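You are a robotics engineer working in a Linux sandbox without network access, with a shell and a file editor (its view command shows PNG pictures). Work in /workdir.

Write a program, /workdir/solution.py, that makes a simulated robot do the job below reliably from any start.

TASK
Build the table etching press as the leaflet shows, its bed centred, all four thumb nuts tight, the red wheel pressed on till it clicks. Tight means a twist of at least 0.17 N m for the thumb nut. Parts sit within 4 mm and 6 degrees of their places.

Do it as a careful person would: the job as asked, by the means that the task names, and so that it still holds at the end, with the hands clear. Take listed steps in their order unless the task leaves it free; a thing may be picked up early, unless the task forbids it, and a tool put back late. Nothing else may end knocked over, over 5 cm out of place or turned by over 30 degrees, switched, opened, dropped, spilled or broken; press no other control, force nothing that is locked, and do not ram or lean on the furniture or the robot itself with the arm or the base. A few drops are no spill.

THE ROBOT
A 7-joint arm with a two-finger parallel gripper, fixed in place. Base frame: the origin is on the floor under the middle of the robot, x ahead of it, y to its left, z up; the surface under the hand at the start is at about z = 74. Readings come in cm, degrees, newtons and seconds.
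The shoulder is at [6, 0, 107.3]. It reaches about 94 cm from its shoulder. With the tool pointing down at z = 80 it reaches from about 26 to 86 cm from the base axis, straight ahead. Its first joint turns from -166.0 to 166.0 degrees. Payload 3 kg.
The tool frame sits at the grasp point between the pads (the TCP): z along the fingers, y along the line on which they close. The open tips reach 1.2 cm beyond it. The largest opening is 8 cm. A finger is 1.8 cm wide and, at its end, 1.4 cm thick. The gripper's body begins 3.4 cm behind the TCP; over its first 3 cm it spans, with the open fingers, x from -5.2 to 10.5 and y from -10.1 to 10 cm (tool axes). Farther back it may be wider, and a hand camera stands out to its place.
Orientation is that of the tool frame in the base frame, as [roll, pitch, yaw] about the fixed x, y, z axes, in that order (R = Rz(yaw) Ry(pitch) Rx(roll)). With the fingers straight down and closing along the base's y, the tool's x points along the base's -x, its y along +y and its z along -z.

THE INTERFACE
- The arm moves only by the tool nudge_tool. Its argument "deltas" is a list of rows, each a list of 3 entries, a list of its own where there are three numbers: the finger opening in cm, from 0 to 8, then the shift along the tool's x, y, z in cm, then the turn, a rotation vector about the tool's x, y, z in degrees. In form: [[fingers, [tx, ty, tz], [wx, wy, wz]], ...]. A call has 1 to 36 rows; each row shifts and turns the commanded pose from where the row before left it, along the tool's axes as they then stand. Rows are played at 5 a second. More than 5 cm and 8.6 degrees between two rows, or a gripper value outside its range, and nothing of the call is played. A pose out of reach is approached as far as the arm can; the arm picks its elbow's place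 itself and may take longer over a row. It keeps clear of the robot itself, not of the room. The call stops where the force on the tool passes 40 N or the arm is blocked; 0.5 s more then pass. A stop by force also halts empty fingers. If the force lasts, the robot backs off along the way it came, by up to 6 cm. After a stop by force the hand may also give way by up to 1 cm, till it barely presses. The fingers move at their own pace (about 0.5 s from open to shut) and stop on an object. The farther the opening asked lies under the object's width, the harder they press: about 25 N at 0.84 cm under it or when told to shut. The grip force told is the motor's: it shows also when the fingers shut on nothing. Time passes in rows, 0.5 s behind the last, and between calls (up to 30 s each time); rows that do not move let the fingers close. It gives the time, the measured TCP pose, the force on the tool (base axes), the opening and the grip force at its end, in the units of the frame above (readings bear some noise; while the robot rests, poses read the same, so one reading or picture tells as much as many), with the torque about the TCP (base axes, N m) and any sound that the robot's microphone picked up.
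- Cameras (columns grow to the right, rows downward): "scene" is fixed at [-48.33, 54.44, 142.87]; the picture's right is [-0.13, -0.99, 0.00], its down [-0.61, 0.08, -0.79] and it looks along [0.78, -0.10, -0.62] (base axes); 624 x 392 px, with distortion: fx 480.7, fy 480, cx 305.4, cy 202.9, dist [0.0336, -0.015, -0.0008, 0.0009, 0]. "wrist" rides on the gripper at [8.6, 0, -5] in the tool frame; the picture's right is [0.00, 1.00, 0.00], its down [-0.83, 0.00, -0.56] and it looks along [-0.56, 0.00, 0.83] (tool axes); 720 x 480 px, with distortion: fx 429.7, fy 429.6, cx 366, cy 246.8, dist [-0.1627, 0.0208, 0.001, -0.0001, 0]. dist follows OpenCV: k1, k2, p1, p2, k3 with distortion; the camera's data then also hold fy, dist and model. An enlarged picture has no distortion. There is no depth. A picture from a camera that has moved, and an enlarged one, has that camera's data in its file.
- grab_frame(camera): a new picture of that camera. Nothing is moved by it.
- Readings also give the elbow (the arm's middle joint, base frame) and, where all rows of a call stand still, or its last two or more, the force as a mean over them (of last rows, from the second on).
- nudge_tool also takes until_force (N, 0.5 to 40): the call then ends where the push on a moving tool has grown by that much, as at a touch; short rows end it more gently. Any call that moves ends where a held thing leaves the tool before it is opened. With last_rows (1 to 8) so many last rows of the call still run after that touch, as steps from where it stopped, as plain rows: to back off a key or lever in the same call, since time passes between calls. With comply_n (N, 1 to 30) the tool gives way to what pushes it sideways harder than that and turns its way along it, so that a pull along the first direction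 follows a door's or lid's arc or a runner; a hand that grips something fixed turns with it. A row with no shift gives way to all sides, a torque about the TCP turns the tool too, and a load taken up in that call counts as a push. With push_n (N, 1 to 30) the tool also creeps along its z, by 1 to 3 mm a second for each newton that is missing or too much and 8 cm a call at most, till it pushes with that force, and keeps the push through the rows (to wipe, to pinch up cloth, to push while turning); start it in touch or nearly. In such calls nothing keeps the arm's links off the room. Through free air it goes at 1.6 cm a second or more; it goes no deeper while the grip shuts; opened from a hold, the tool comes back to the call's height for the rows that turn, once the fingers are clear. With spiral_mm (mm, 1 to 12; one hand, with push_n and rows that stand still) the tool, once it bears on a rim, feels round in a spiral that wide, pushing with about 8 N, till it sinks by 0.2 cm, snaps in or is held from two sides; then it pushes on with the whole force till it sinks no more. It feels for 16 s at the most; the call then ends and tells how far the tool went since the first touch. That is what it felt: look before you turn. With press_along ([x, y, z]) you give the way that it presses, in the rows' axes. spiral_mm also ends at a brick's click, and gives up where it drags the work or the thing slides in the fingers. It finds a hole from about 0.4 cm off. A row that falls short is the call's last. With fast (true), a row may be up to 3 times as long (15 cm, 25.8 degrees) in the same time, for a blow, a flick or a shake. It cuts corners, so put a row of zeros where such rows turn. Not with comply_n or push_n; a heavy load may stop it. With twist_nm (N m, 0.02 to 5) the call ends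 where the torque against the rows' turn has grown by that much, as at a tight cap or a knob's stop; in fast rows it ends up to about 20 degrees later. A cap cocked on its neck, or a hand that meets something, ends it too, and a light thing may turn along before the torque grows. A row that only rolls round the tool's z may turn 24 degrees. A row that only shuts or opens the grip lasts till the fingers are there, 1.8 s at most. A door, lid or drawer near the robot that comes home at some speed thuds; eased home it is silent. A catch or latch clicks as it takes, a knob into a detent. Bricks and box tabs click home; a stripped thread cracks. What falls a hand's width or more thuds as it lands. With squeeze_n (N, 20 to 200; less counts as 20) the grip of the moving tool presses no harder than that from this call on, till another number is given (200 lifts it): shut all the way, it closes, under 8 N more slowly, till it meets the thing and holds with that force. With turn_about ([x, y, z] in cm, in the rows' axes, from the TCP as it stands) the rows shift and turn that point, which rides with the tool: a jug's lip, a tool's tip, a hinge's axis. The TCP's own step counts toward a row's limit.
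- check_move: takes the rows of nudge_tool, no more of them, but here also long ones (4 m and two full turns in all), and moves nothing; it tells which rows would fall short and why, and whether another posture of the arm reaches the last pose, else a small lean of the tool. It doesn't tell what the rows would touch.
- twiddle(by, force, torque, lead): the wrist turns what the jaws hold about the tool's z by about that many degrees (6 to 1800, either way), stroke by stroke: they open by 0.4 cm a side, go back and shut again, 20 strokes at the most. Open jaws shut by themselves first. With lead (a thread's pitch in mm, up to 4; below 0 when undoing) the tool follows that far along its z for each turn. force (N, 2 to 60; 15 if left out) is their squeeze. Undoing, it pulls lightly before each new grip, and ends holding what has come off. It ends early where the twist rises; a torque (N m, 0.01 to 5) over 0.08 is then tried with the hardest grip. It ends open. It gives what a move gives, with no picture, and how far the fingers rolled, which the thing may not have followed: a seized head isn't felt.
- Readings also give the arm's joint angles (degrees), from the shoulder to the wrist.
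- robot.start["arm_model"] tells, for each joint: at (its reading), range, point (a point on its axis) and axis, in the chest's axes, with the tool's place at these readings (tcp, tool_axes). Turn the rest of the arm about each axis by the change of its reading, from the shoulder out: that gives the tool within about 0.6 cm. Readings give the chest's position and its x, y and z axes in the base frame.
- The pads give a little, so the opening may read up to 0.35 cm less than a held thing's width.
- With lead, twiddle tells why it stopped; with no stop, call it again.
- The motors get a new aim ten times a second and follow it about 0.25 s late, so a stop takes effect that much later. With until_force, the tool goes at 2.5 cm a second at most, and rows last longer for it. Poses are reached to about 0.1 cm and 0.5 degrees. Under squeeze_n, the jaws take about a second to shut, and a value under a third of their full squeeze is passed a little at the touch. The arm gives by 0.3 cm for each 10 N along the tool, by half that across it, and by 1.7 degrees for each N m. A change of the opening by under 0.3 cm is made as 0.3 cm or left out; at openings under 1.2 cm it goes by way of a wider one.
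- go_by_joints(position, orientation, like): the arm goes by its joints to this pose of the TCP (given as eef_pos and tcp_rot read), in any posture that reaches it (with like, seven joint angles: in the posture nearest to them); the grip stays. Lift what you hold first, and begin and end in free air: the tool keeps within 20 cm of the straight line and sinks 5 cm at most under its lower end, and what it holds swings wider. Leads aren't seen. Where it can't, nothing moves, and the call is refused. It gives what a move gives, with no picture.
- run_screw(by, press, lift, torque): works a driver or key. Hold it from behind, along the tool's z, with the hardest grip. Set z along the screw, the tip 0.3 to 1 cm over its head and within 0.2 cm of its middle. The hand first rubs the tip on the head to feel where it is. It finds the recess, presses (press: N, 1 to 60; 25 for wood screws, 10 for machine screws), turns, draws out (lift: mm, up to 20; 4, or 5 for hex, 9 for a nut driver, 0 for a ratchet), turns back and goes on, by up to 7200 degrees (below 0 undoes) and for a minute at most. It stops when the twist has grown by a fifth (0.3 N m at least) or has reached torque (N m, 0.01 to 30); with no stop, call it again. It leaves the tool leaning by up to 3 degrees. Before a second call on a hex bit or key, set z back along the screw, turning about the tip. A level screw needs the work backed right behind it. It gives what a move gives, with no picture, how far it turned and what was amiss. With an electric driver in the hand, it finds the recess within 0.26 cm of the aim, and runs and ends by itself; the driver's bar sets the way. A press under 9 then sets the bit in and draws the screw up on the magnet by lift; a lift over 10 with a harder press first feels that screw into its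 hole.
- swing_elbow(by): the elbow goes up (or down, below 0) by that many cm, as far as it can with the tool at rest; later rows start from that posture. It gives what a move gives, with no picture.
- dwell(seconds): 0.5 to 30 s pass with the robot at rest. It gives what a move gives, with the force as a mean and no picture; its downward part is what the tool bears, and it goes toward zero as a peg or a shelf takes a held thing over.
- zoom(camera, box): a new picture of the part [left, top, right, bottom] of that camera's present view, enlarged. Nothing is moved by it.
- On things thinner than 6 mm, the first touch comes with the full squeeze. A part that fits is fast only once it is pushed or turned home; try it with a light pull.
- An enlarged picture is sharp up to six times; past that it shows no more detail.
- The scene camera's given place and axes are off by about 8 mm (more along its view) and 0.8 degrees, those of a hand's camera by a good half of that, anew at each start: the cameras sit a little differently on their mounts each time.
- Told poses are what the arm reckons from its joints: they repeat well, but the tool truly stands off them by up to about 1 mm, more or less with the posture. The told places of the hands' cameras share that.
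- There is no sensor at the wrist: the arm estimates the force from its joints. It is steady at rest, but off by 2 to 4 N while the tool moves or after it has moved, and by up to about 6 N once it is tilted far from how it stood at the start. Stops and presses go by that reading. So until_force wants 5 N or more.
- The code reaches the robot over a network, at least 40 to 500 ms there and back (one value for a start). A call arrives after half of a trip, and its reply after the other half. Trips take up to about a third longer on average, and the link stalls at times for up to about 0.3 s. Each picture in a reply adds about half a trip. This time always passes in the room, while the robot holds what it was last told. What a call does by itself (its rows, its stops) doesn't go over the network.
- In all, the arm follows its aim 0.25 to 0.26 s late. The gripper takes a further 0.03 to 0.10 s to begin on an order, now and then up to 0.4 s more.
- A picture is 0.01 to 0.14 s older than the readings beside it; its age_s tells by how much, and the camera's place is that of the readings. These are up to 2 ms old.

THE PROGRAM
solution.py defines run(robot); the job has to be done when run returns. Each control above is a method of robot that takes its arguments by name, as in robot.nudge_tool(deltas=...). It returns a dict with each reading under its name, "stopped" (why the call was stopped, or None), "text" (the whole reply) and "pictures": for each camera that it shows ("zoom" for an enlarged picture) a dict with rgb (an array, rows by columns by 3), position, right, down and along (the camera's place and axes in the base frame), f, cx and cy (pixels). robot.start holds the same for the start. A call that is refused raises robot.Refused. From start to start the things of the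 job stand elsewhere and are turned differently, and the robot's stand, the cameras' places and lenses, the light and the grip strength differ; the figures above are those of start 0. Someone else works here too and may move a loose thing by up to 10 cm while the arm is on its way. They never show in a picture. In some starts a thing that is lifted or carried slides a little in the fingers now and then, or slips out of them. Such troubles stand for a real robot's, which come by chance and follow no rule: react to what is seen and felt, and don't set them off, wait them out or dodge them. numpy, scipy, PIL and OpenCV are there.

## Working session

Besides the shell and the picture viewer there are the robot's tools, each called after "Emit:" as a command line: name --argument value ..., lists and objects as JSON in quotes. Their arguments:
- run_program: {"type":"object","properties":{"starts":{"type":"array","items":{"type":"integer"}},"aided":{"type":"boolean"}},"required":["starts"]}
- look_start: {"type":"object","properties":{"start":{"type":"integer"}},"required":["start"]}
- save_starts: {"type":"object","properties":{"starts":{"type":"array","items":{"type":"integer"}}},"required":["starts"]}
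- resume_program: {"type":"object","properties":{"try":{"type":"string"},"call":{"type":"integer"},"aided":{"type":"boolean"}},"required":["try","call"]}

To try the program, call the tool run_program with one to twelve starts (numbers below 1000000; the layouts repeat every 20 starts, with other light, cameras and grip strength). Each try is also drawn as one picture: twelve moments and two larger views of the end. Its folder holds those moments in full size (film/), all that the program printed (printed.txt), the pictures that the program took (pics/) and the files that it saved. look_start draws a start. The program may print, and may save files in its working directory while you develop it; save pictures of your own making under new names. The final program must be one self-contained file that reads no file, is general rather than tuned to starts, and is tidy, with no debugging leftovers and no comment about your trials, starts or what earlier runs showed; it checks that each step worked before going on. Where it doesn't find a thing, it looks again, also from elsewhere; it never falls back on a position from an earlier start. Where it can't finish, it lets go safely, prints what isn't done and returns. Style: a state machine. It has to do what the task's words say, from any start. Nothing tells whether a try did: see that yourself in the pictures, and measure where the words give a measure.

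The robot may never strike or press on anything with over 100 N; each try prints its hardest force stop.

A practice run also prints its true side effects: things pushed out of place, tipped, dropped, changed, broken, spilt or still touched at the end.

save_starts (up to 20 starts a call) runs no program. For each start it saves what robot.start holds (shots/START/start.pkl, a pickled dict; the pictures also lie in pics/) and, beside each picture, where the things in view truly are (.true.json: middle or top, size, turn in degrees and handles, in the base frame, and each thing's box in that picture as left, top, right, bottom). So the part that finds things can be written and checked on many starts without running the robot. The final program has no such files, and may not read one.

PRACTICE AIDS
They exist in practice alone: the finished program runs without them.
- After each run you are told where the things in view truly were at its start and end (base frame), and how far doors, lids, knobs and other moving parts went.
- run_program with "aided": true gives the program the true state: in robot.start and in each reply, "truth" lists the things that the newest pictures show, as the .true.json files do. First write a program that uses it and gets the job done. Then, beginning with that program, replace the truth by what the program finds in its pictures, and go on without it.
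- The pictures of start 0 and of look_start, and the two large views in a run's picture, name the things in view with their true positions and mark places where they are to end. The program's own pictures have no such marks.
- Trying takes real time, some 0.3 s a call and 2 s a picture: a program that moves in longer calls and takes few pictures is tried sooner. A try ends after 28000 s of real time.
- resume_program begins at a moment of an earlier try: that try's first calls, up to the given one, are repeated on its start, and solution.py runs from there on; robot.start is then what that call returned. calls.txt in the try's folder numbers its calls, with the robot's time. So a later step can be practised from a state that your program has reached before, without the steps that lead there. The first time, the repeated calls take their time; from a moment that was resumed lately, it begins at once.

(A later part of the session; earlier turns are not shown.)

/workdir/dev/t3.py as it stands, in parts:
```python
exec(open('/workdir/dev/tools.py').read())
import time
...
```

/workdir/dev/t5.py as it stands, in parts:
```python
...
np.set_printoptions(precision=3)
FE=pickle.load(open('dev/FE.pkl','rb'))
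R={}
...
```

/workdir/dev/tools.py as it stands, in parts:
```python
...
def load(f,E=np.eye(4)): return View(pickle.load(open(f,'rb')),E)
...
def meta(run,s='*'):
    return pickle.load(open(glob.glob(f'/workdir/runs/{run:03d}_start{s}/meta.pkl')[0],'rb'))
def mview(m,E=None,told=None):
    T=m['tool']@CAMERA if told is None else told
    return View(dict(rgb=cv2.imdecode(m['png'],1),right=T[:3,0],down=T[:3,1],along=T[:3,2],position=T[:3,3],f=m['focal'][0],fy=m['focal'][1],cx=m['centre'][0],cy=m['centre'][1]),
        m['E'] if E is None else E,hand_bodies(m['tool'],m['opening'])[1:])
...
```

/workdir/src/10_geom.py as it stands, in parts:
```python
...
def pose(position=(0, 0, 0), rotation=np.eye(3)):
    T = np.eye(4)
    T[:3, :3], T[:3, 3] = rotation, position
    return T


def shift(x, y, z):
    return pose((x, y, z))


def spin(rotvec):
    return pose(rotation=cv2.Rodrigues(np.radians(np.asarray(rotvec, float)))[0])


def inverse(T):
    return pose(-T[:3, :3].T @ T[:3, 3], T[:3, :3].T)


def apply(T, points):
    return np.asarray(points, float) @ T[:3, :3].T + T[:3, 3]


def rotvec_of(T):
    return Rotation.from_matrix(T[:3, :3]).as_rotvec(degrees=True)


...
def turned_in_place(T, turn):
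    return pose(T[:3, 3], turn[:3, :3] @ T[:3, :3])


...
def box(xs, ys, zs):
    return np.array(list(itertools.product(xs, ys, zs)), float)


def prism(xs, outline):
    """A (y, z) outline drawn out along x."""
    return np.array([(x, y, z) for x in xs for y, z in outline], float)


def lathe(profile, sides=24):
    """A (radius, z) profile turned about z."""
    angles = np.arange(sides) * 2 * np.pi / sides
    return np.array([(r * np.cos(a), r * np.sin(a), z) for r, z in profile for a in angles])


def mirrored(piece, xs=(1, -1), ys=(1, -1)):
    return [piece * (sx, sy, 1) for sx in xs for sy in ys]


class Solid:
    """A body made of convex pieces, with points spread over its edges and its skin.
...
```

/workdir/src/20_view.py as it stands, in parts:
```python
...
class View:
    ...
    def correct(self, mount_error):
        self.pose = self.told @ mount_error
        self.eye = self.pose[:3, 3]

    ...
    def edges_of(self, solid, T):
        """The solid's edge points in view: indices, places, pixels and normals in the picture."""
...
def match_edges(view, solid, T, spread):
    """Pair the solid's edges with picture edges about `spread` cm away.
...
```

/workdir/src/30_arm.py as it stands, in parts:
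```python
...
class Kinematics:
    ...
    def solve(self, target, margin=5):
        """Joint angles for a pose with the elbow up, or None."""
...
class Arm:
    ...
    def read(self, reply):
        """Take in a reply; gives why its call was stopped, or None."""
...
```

View /workdir/my/a.jpg

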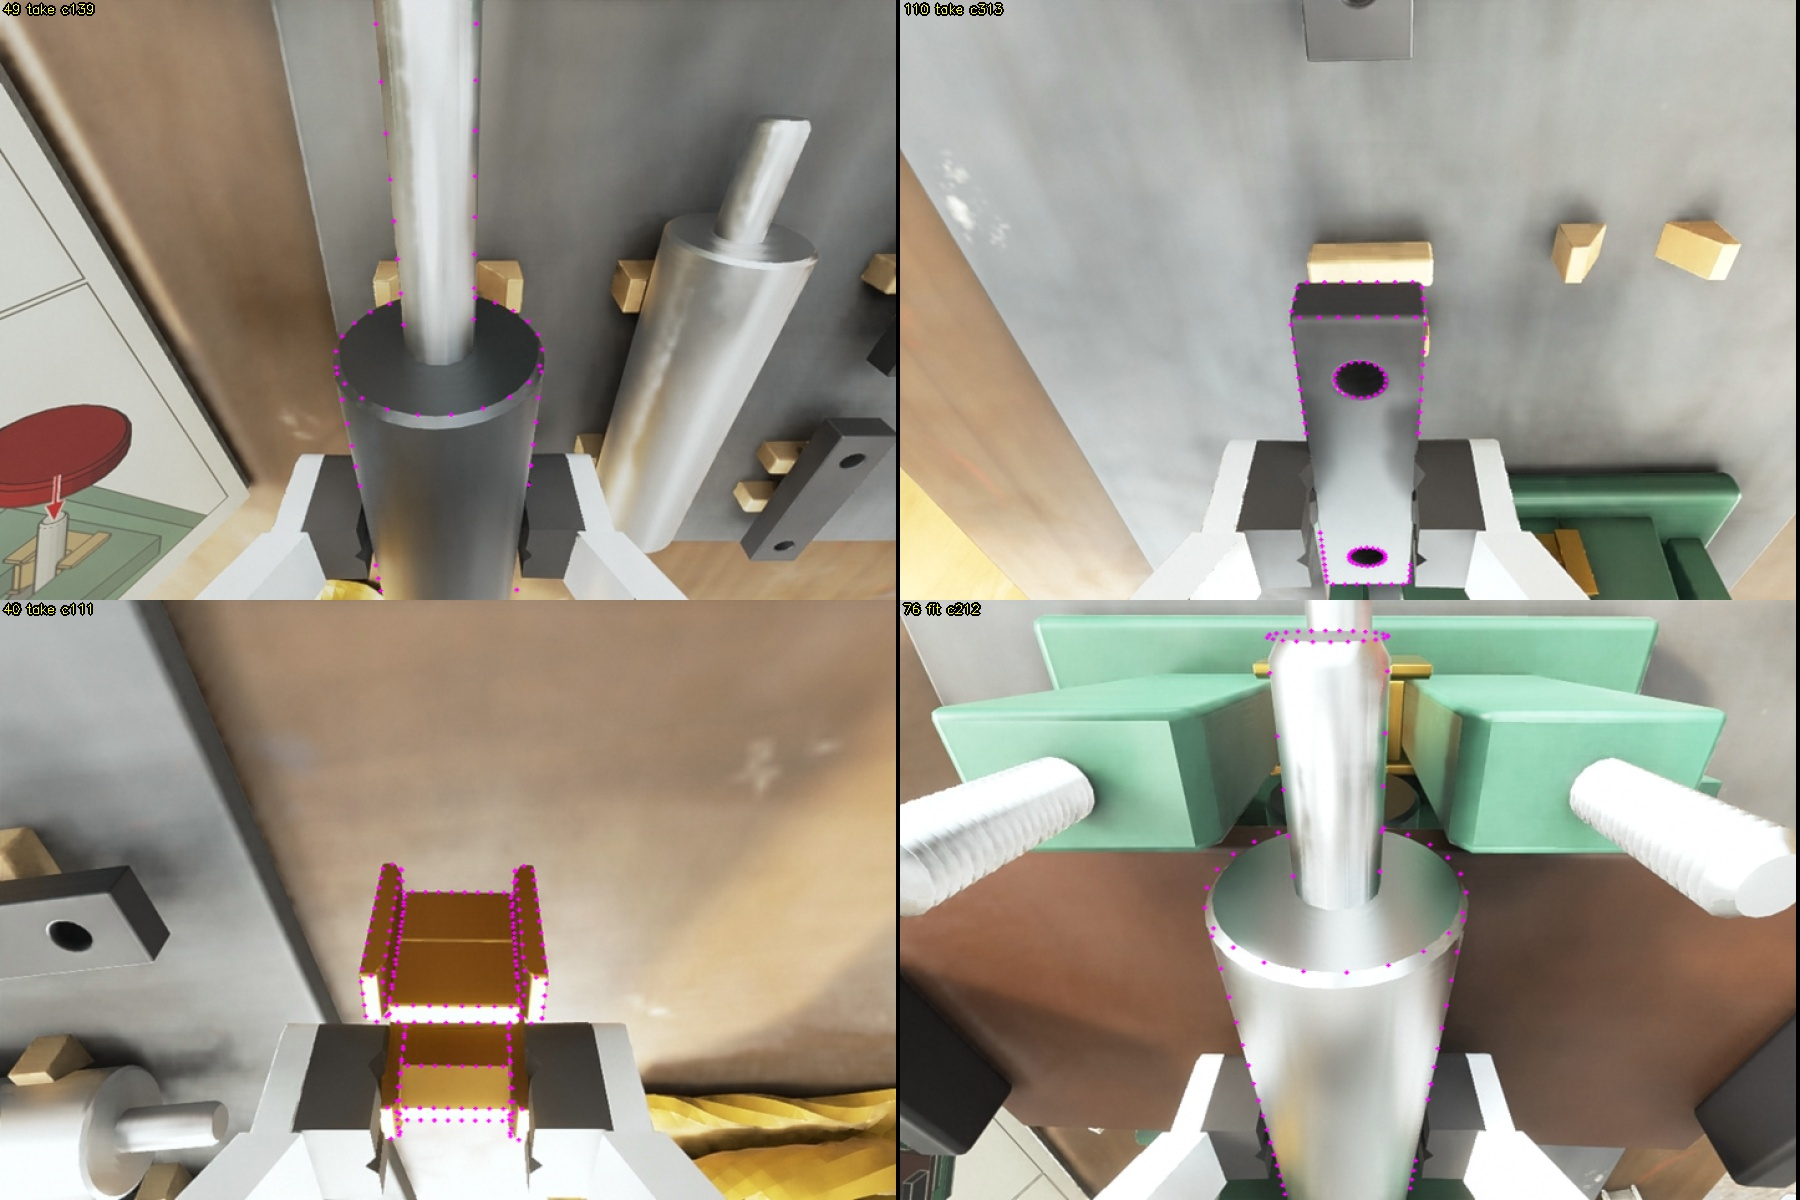

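```bash
cd /workdir && cat > dev/refine.py <<'EOF'
exec(open('/workdir/dev/tools.py').read())
from scipy.spatial import cKDTree
def model(build,P):
    S=build(**P); D=[]
    for k in P:
        S2=build(**{**P,k:P[k]+1e-4}); d,i=cKDTree(S2.points).query(S.points); D.append(np.where(d[:,None]<1e-3,(S2.points[i]-S.points)/1e-4,0))
    return S,np.array(D)
def frame(bx,by,b0,b1,pi,po,sy,py0,py1,cz,tz,ti,to,ty0,ty1,fz,rx,ry0,ry1,rz,lx,lz,ux,uy,ur,uz0,ur1,uz):
    return Solid([box((-bx,bx),(-by,by),(b0,b1))]
    + mirrored(np.vstack([prism((pi,po),[(sy,b1),(py0,b1),(py1,cz),(sy,cz)]),box((ti,to),(ty0,py1+(py1-py0)*(tz-cz)/(cz-b1)),(tz,))]))
    + mirrored(box((pi,po),(-sy,sy),(b1,fz)),ys=(1,))
    + mirrored(box((-rx,rx),(ry0,ry1),(b1,rz)),xs=(1,))
    + mirrored(box((lx,rx),(ry0,ry1),(rz,lz)))
    + [lathe([(ur,tz),(ur,uz0),(ur1,uz)],16)+(x,y,0) for x in(-ux,ux) for y in(-uy,uy)],0.5)
def pad(px,w0,w1,z0,z1): return Solid([box((px-.01,px),(-w0,w1),(z0,z1))],0.04)
if __name__=='__main__':
    P=dict(bx=8.47,by=7.47,b0=0,b1=1.05,pi=5.9,po=7.3,sy=1.25,py0=4.55,py1=3.68,cz=8.6,tz=8.95,ti=6.02,to=7.18,ty0=1.5,ty1=3.6,fz=1.75,rx=5.78,ry0=5.68,ry1=6.78,rz=4.75,lx=5.22,lz=5.45,ux=6.6,uy=2.63,ur=.29,uz0=10.85,ur1=.17,uz=11.05)
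    Q=dict(px=.88,w0=.435,w1=.435,z0=-.58,z1=.88)
    FE=pickle.load(open('dev/FE.pkl','rb')); G=[]
    for s,(run,F,E) in FE.items():
        A=meta(run,s)
        G.append([s,F,E,[[mview(m),np.eye(4)] for m in A if m['name'][:3] in('cal','fir','sur')],[(mview(m),m) for m in A if m['name'][:3]=='pad']])
    n=len(P)+len(Q)
    for it,spread in enumerate([.12,.1,.1,.08,.08,.06,.06,.05,.05,.04,.04,.04,.04,.04]):
        S,D=model(frame,P); SP,DP=model(pad,Q); N=n+10*len(G); H=np.eye(N)*10.; H[:n,:n]*=10; H[2,2]=1e9; b=np.zeros(N); back=[]
        for g,(s,F,E,vs,pads) in enumerate(G):
            cols=np.r_[0:n,n+10*g:n+10*g+10]
            for item in vs:
                v,e=item; v.correct(E@e); idx=v.edges_of(S,F)[0]; p,r,m,w=match_edges(v,S,F,spread); w=w*.3
                loc=r@v.pose[:3,:3]; Jc=np.c_[-loc,-np.cross(apply(inverse(v.pose),p),loc)]
                J=np.c_[np.einsum('kij,ij->ik',D[:,idx],r@F[:3,:3]),np.zeros((len(p),len(Q))),r,np.cross(p-F[:3,3],r)[:,2],Jc]
                pr=1/np.r_[[.04]*3,[np.radians(.1)]*3]**2; ev=np.r_[e[:3,3],np.radians(rotvec_of(e))]
                C=np.linalg.inv((Jc.T*w)@Jc+np.diag(pr)); B=(J.T*w)@Jc; c=(Jc.T*w)@m-pr*ev
                H[np.ix_(cols,cols)]+=(J.T*w)@J-B@C@B.T; b[cols]+=(J.T*w)@m-B@C@c; back.append((item,cols,C,B,c))
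            for v,mm in pads:
                v.correct(E); v.screens=[]
                for side in(-1,1):
                    T=mm['tool']@shift(0,side*(mm['opening']/2+.435),0)@np.diag([1,side,1,1.])
                    idx=v.edges_of(SP,T)[0]; p,r,m,w=match_edges(v,SP,T,spread/2); loc=r@v.pose[:3,:3]; w=w*.05
                    J=np.c_[np.zeros((len(p),len(P))),np.einsum('kij,ij->ik',DP[:,idx],r@T[:3,:3]),np.zeros((len(p),4)),-loc,-np.cross(apply(inverse(v.pose),p),loc)]
                    H[np.ix_(cols,cols)]+=(J.T*w)@J; b[cols]+=(J.T*w)@m
        x=np.linalg.solve(H,b)
        for i,k in enumerate(P): P[k]+=x[i]
        for i,k in enumerate(Q): Q[k]+=x[len(P)+i]
        for g,it_ in enumerate(G):
            st=x[n+10*g:][:10]; it_[1]=pose(st[:3])@turned_in_place(it_[1],spin(Z*np.degrees(st[3]))); it_[2]=it_[2]@pose(st[4:7])@spin(np.degrees(st[7:]))
        for item,cols,C,B,c in back:
            d=C@(c-B.T@x[cols]); item[1]=item[1]@pose(d[:3])@spin(np.degrees(d[3:]))
        if it%6==1: print(' '.join('%s=%.3f'%kv for kv in {**P,**Q}.items()))
    print('sd',np.sqrt(np.diag(np.linalg.inv(H)))[:n])
    for s,F,E,vs,_ in G: print(s,F[:3,3],E[:3,3]-FE[s][2][:3,3],np.std([e[:3,3] for _,e in vs],0),np.std([rotvec_of(e) for _,e in vs],0))
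    pickle.dump({s:(FE[s][0],F,E) for s,F,E,_,_ in G},open('dev/FE2.pkl','wb'))
EOF
time python3 dev/refine.py
```

```text
bx=8.438 by=7.450 b0=0.000 b1=1.002 pi=5.934 po=7.263 sy=1.270 py0=4.573 py1=3.620 cz=8.668 tz=8.962 ti=5.943 to=7.248 ty0=1.435 ty1=3.600 fz=1.708 rx=5.761 ry0=5.613 ry1=6.774 rz=4.710 lx=5.293 lz=5.475 ux=6.595 uy=2.599 ur=0.296 uz0=10.757 ur1=0.197 uz=11.003 px=0.887 w0=0.449 w1=0.488 z0=-0.582 z1=0.920
bx=8.428 by=7.459 b0=0.000 b1=0.986 pi=5.942 po=7.254 sy=1.267 py0=4.583 py1=3.620 cz=8.640 tz=8.905 ti=5.916 to=7.281 ty0=1.444 ty1=3.600 fz=1.649 rx=5.768 ry0=5.613 ry1=6.775 rz=4.685 lx=5.332 lz=5.440 ux=6.600 uy=2.599 ur=0.307 uz0=10.700 ur1=0.202 uz=10.956 px=0.885 w0=0.443 w1=0.500 z0=-0.555 z1=0.953
bx=8.432 by=7.457 b0=0.000 b1=1.032 pi=5.944 po=7.253 sy=1.265 py0=4.581 py1=3.622 cz=8.675 tz=8.944 ti=5.915 to=7.282 ty0=1.445 ty1=3.600 fz=1.682 rx=5.767 ry0=5.612 ry1=6.775 rz=4.724 lx=5.331 lz=5.482 ux=6.599 uy=2.599 ur=0.307 uz0=10.758 ur1=0.202 uz=10.995 px=0.879 w0=0.440 w1=0.502 z0=-0.550 z1=0.959
sd [0.005 0.004 0.    0.01  0.004 0.004 0.001 0.004 0.003 0.018 0.011 0.003 0.004 0.003 0.1   0.012 0.004 0.003 0.004 0.01  0.004 0.01  0.003 0.002 0.001 0.014 0.001 0.011
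 0.012 0.003 0.004 0.021 0.022]
2 [46.294 43.528 74.932] [-0.015 -0.111 -0.101] [0.013 0.015 0.014] [0.033 0.035 0.054]
4 [46.332 50.553 74.909] [ 0.014 -0.145 -0.099] [0.01  0.014 0.018] [0.036 0.04  0.03 ]
0 [35.748 54.067 74.905] [ 0.014 -0.114 -0.103] [0.011 0.015 0.028] [0.051 0.036 0.033]
3 [73.507 12.951 74.915] [-0.011 -0.092 -0.081] [0.011 0.016 0.017] [0.045 0.039 0.032]
6 [32.141 43.474 74.901] [ 0.001 -0.112 -0.102] [0.015 0.013 0.016] [0.053 0.055 0.037]
7 [42.798 32.894 74.967] [-0.011 -0.099 -0.099] [0.016 0.014 0.017] [0.046 0.049 0.035]
9 [46.339 43.474 74.91 ] [-0.015 -0.086 -0.077] [0.016 0.012 0.014] [0.024 0.039 0.03 ]
12 [42.771 54.102 74.927] [-0.086 -0.089 -0.087] [0.031 0.013 0.014] [0.064 0.107 0.083]
14 [42.78  47.025 74.908] [ 0.005 -0.136 -0.146] [0.013 0.013 0.014] [0.036 0.036 0.031]
18 [49.865 47.023 74.912] [-0.025 -0.135 -0.132] [0.013 0.013 0.012] [0.016 0.033 0.04 ]
real	0m53.913s
user	1m6.340s
sys	0m0.843s
```

```bash
cd /workdir && wc -l src/*.py dev/* 2>/dev/null && cat src/10_geom.py src/15_parts.py
```

```text
  168 src/10_geom.py
   55 src/15_parts.py
  151 src/20_view.py
  164 src/25_search.py
  204 src/30_arm.py
  119 src/40_kinds.py
  121 src/50_bench.py
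  102 src/60_plans.py
  171 src/70_job.py
    7 dev/FE.pkl
    3 dev/FE2.pkl
    6 dev/build.sh
   15 dev/cal.py
  106 dev/hook.py
   11 dev/mont.py
   52 dev/refine.py
    8 dev/show.py
   13 dev/t1.py
   12 dev/t2.py
   20 dev/t3.py
   22 dev/t4.py
   12 dev/t5.py
   54 dev/tools.py
   22 dev/x1.py
   42 dev/x2.py
   20 dev/x3.py
   13 dev/x4.py
   37 dev/x5.py
   83 dev/xlib.py
 1813 total
import itertools
from dataclasses import dataclass
from typing import Callable

import cv2
import numpy as np
from scipy.spatial import ConvexHull
from scipy.spatial.transform import Rotation

# ---------------------------------------------------------------------------
# Geometry. Lengths are in cm, angles in degrees, poses are 4 x 4 matrices.
# ---------------------------------------------------------------------------

X, Y, Z = np.eye(3)


def unit(v):
    v = np.asarray(v, float)
    return v / np.maximum(np.linalg.norm(v, axis=-1, keepdims=True), 1e-12)


def pose(position=(0, 0, 0), rotation=np.eye(3)):
    T = np.eye(4)
    T[:3, :3], T[:3, 3] = rotation, position
    return T


def shift(x, y, z):
    return pose((x, y, z))


def spin(rotvec):
    return pose(rotation=cv2.Rodrigues(np.radians(np.asarray(rotvec, float)))[0])


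def inverse(T):
    return pose(-T[:3, :3].T @ T[:3, 3], T[:3, :3].T)


def apply(T, points):
    return np.asarray(points, float) @ T[:3, :3].T + T[:3, 3]


def rotvec_of(T):
    return Rotation.from_matrix(T[:3, :3]).as_rotvec(degrees=True)


def angle_between(a, b):
    return float(np.degrees(np.arccos(np.clip(unit(a) @ unit(b), -1, 1))))


def bearing_of(v):
    return float(np.degrees(np.arctan2(v[1], v[0])))


def swing(a, b):
    """The smallest turn that takes direction a to direction b."""
    axis = np.cross(a, b)
    if np.linalg.norm(axis) < 1e-9:
        axis = np.cross(a, np.eye(3)[np.abs(a).argmin()])
    return spin(unit(axis) * angle_between(a, b))


def turned_in_place(T, turn):
    return pose(T[:3, 3], turn[:3, :3] @ T[:3, :3])


def gap(A, B):
    """Distance and angle between two poses."""
    return np.linalg.norm(A[:3, 3] - B[:3, 3]), np.linalg.norm(rotvec_of(inverse(A) @ B))


def blend(A, B, share):
    turn = spin(share * rotvec_of(inverse(A) @ B))
    return pose((1 - share) * A[:3, 3] + share * B[:3, 3], (A @ turn)[:3, :3])


def box(xs, ys, zs):
    return np.array(list(itertools.product(xs, ys, zs)), float)


def prism(xs, outline):
    """A (y, z) outline drawn out along x."""
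    return np.array([(x, y, z) for x in xs for y, z in outline], float)


def lathe(profile, sides=24):
    """A (radius, z) profile turned about z."""
    angles = np.arange(sides) * 2 * np.pi / sides
    return np.array([(r * np.cos(a), r * np.sin(a), z) for r, z in profile for a in angles])


def mirrored(piece, xs=(1, -1), ys=(1, -1)):
    return [piece * (sx, sy, 1) for sx in xs for sy in ys]


class Solid:
    """A body made of convex pieces, with points spread over its edges and its skin.

    `rims` are the mouths of its holes; `tinted` are the pieces whose colour tells it apart.
    """

    def __init__(self, pieces, step, rims=(), tinted=None):
        self.pieces, self.tinted = pieces, tinted or pieces
        self.corners = np.vstack(pieces)
        self.radius = np.linalg.norm(self.corners, axis=1).max()
        hulls = [ConvexHull(piece) for piece in pieces]
        planes = [np.unique(hull.equations.round(6), axis=0) for hull in hulls]
        self.planes = np.vstack(planes)
        self.first_plane = np.cumsum([0] + [len(p) for p in planes[:-1]])
        rows = []
        for index, hull in enumerate(hulls):
            edges = np.array(list(self._edge_points(hull, step)))
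            others = np.delete(self._piece_distances(edges[:, :3]), index, axis=1)
            rows.append(edges[(others > 0.01).all(axis=1)])
        for centre, radius, facing in rims:
            for out in lathe([(1, 0)], 20):
                rows.append(np.r_[centre + radius * out, np.cross(Z, out), facing * Z, facing * Z, 1])
        rows = np.vstack(rows)
        self.points, self.tangents, self.left, self.right = np.split(rows[:, :12], 4, axis=1)
        self.sharp = rows[:, 12] > 0
        self.skin = np.vstack([self._skin_points(hull, 2 * step) for hull in hulls])

    @staticmethod
    def _edge_points(hull, step):
        for i, neighbours in enumerate(hull.neighbors):
            for k, j in enumerate(neighbours):
                left, right = hull.equations[i, :3], hull.equations[j, :3]
                if j < i or left @ right > 0.9999:
                    continue
                a, b = hull.points[np.delete(hull.simplices[i], k)]
                count = max(1, round(np.linalg.norm(b - a) / step))
                for share in (np.arange(count) + 0.5) / count:
                    yield np.r_[a + share * (b - a), unit(b - a), left, right, left @ right < 0.83]

    @staticmethod
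    def _skin_points(hull, step):
        points = []
        for a, b, c in hull.points[hull.simplices]:
            n = int(max(map(np.linalg.norm, (a - b, b - c, c - a))) / step) + 1
            points += [a + (b - a) * i / n + (c - a) * j / n for i in range(n + 1) for j in range(n + 1 - i)]
        points = np.array(points)
        return points[np.unique(np.round(points / step * 1.5), axis=0, return_index=True)[1]]

    def _piece_distances(self, points):
        return np.maximum.reduceat(points @ self.planes[:, :3].T + self.planes[:, 3], self.first_plane, axis=1)

    def distance(self, points):
        """A lower bound of each point's distance from the body; below 0 inside it."""
        return self._piece_distances(points).min(axis=1)

    def hides(self, points, eye, margin=-0.01):
        """Which points the body, grown by a margin, hides from the eye."""
        start = points @ self.planes[:, :3].T + self.planes[:, 3] - margin
        rate = self.planes[:, :3] @ eye + self.planes[:, 3] - margin - start
        cross = -start / np.where(np.abs(rate) < 1e-9, 1e-9, rate)
        enter = np.maximum.reduceat(np.where(rate <= -1e-9, cross, 0), self.first_plane, axis=1)
        leave = np.minimum.reduceat(np.where(rate > -1e-9, cross, 1), self.first_plane, axis=1)
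        return (np.maximum(enter, 0) < np.minimum(leave, 1)).any(axis=1)

    def seen_edges(self, eye):
        """Indices of the edge points that show as an edge from the eye."""
        rays = eye - self.points
        left, right = (self.left * rays).sum(1) > 0, (self.right * rays).sum(1) > 0
        index = np.flatnonzero((left != right) | (left & self.sharp))
        return index[~self.hides(self.points[index], eye)]


# ---------------------------------------------------------------------------
# The kit. Each part is drawn in the axes it has in the finished press: x along the
# rollers towards the wheel, y along the bed towards the leaflet, z up from the board.
# ---------------------------------------------------------------------------

def along_x(piece):
    return piece[:, [2, 0, 1]]


def flanges(half_height):
    return mirrored(box((0.79, 1.03), (0.9, 1.69), (-half_height, half_height)))


def rod(radius, start, end):
    return along_x(lathe([(radius, start), (radius, end)]))


BOARD_THICKNESS = 0.9
BENCH = Solid([box((-80, 80), (-25, 60), (-6, -BOARD_THICKNESS))], 40)
BOARD = Solid([box((-32, 32), (-15.5, 11.5), (-BOARD_THICKNESS, 0))], 20)
CHOCKS = Solid(
    [box((x - 0.4, x + 0.4), (-6.5, -3.5), (0, 0.9)) for x in (-27.7, -25.3, -17.7, -15.3)]
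    + [box((x - 0.5, x + 0.5), (y - 0.25, y + 0.25), (0, 1.1)) for x in (-25, -18) for y in (-0.15, 3.35, 6.25, 9.75)]
    + [box((x - 0.5, x + 0.5), (-9.5, 5.5), (0, 0.9)) for x in (17.7, 23.7)]
    + [box((11.1, 12.3), (y - 0.25, y + 0.25), (0, 1.1)) for y in (-14.9, -9.9)], 0.4)
STUDS = [(x, y) for y in (2.6, -2.6) for x in (-6.5, 6.5)]
FRAME = Solid(
    [box((-8.47, 8.47), (-7.47, 7.47), (0, 0.98))]
    + mirrored(np.vstack([prism((5.81, 7.19), [(1.25, 0.98), (4.5, 0.98), (3.63, 8.5), (1.25, 8.5)]),
                          box((5.92, 7.08), (1.48, 3.6), (8.85,))]))
    + mirrored(box((5.8, 7.2), (-1.25, 1.25), (0.98, 1.65)), ys=(1,))
    + mirrored(box((-5.7, 5.7), (5.6, 6.7), (0.98, 4.65)), xs=(1,))
    + mirrored(box((5.15, 5.7), (5.6, 6.7), (4.65, 5.37)))
    + [lathe([(0.29, 8.85), (0.29, 10.8), (0.17, 11)], 16) + (x, y, 0) for x, y in STUDS], 0.5)
BRONZE = Solid(
    [box((-0.75, 0.75), (-1.2, 1.2), (-1, 0))]
    + mirrored(prism((-0.75, 0.75), [(0.55, 0), (1.2, 0), (1.2, 1), (0.9, 1), (0.55, 0.6)]), xs=(1,))
    + flanges(1), 0.2)
NYLON = Solid(
    [box((-0.75, 0.75), (-1.2, 1.2), (0, 1.25))]
    + mirrored(prism((-0.75, 0.75), [(0.55, 0), (1.2, 0), (1.2, -1.25), (0.9, -1.25), (0.55, -0.85)]), xs=(1,))
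    + flanges(1.25), 0.2)
DRIVE_ROLLER = Solid([rod(1.5, -5.4, 5.4), rod(0.5, -7.8, 10)], 0.5, tinted=[rod(0.4, -7.7, -5.9), rod(0.4, 5.9, 9.9)])
TOP_ROLLER = Solid([rod(1.5, -5.4, 5.4), rod(0.5, -7.8, 7.8)], 0.5)
BED = Solid([box((-5, 5), (-10, 10), (-1.3, -0.5))] + mirrored(box((-2.5, 2.5), (8.8, 10), (-0.5, 1.3)), xs=(1,)), 0.4)
YOKE = Solid([box((-0.9, 0.9), (-3.8, 3.8), (-0.4, 0.4))], 0.25,
             rims=[(np.array([0, y, 0.4 * side]), 0.38, side) for y in (-2.6, 2.6) for side in (-1, 1)],
             tinted=[lathe([(0.25, 0.4)]) + y * Y for y in (-2.6, 2.6)])
NUT = Solid([apply(spin(Z * 15), lathe([(radius, -0.25), (radius, end)], 12))
             for radius, end in ((1.25, 0.75), (0.7, -0.75))], 0.2,
            rims=[(0.75 * side * Z, 0.33, side) for side in (-1, 1)])
WHEEL = Solid([along_x(lathe([(2.45, -0.25), (2.69, -0.05), (2.69, 1.0), (2.45, 1.2)])),
               rod(1.1, -1.2, -0.25)], 0.3)
```

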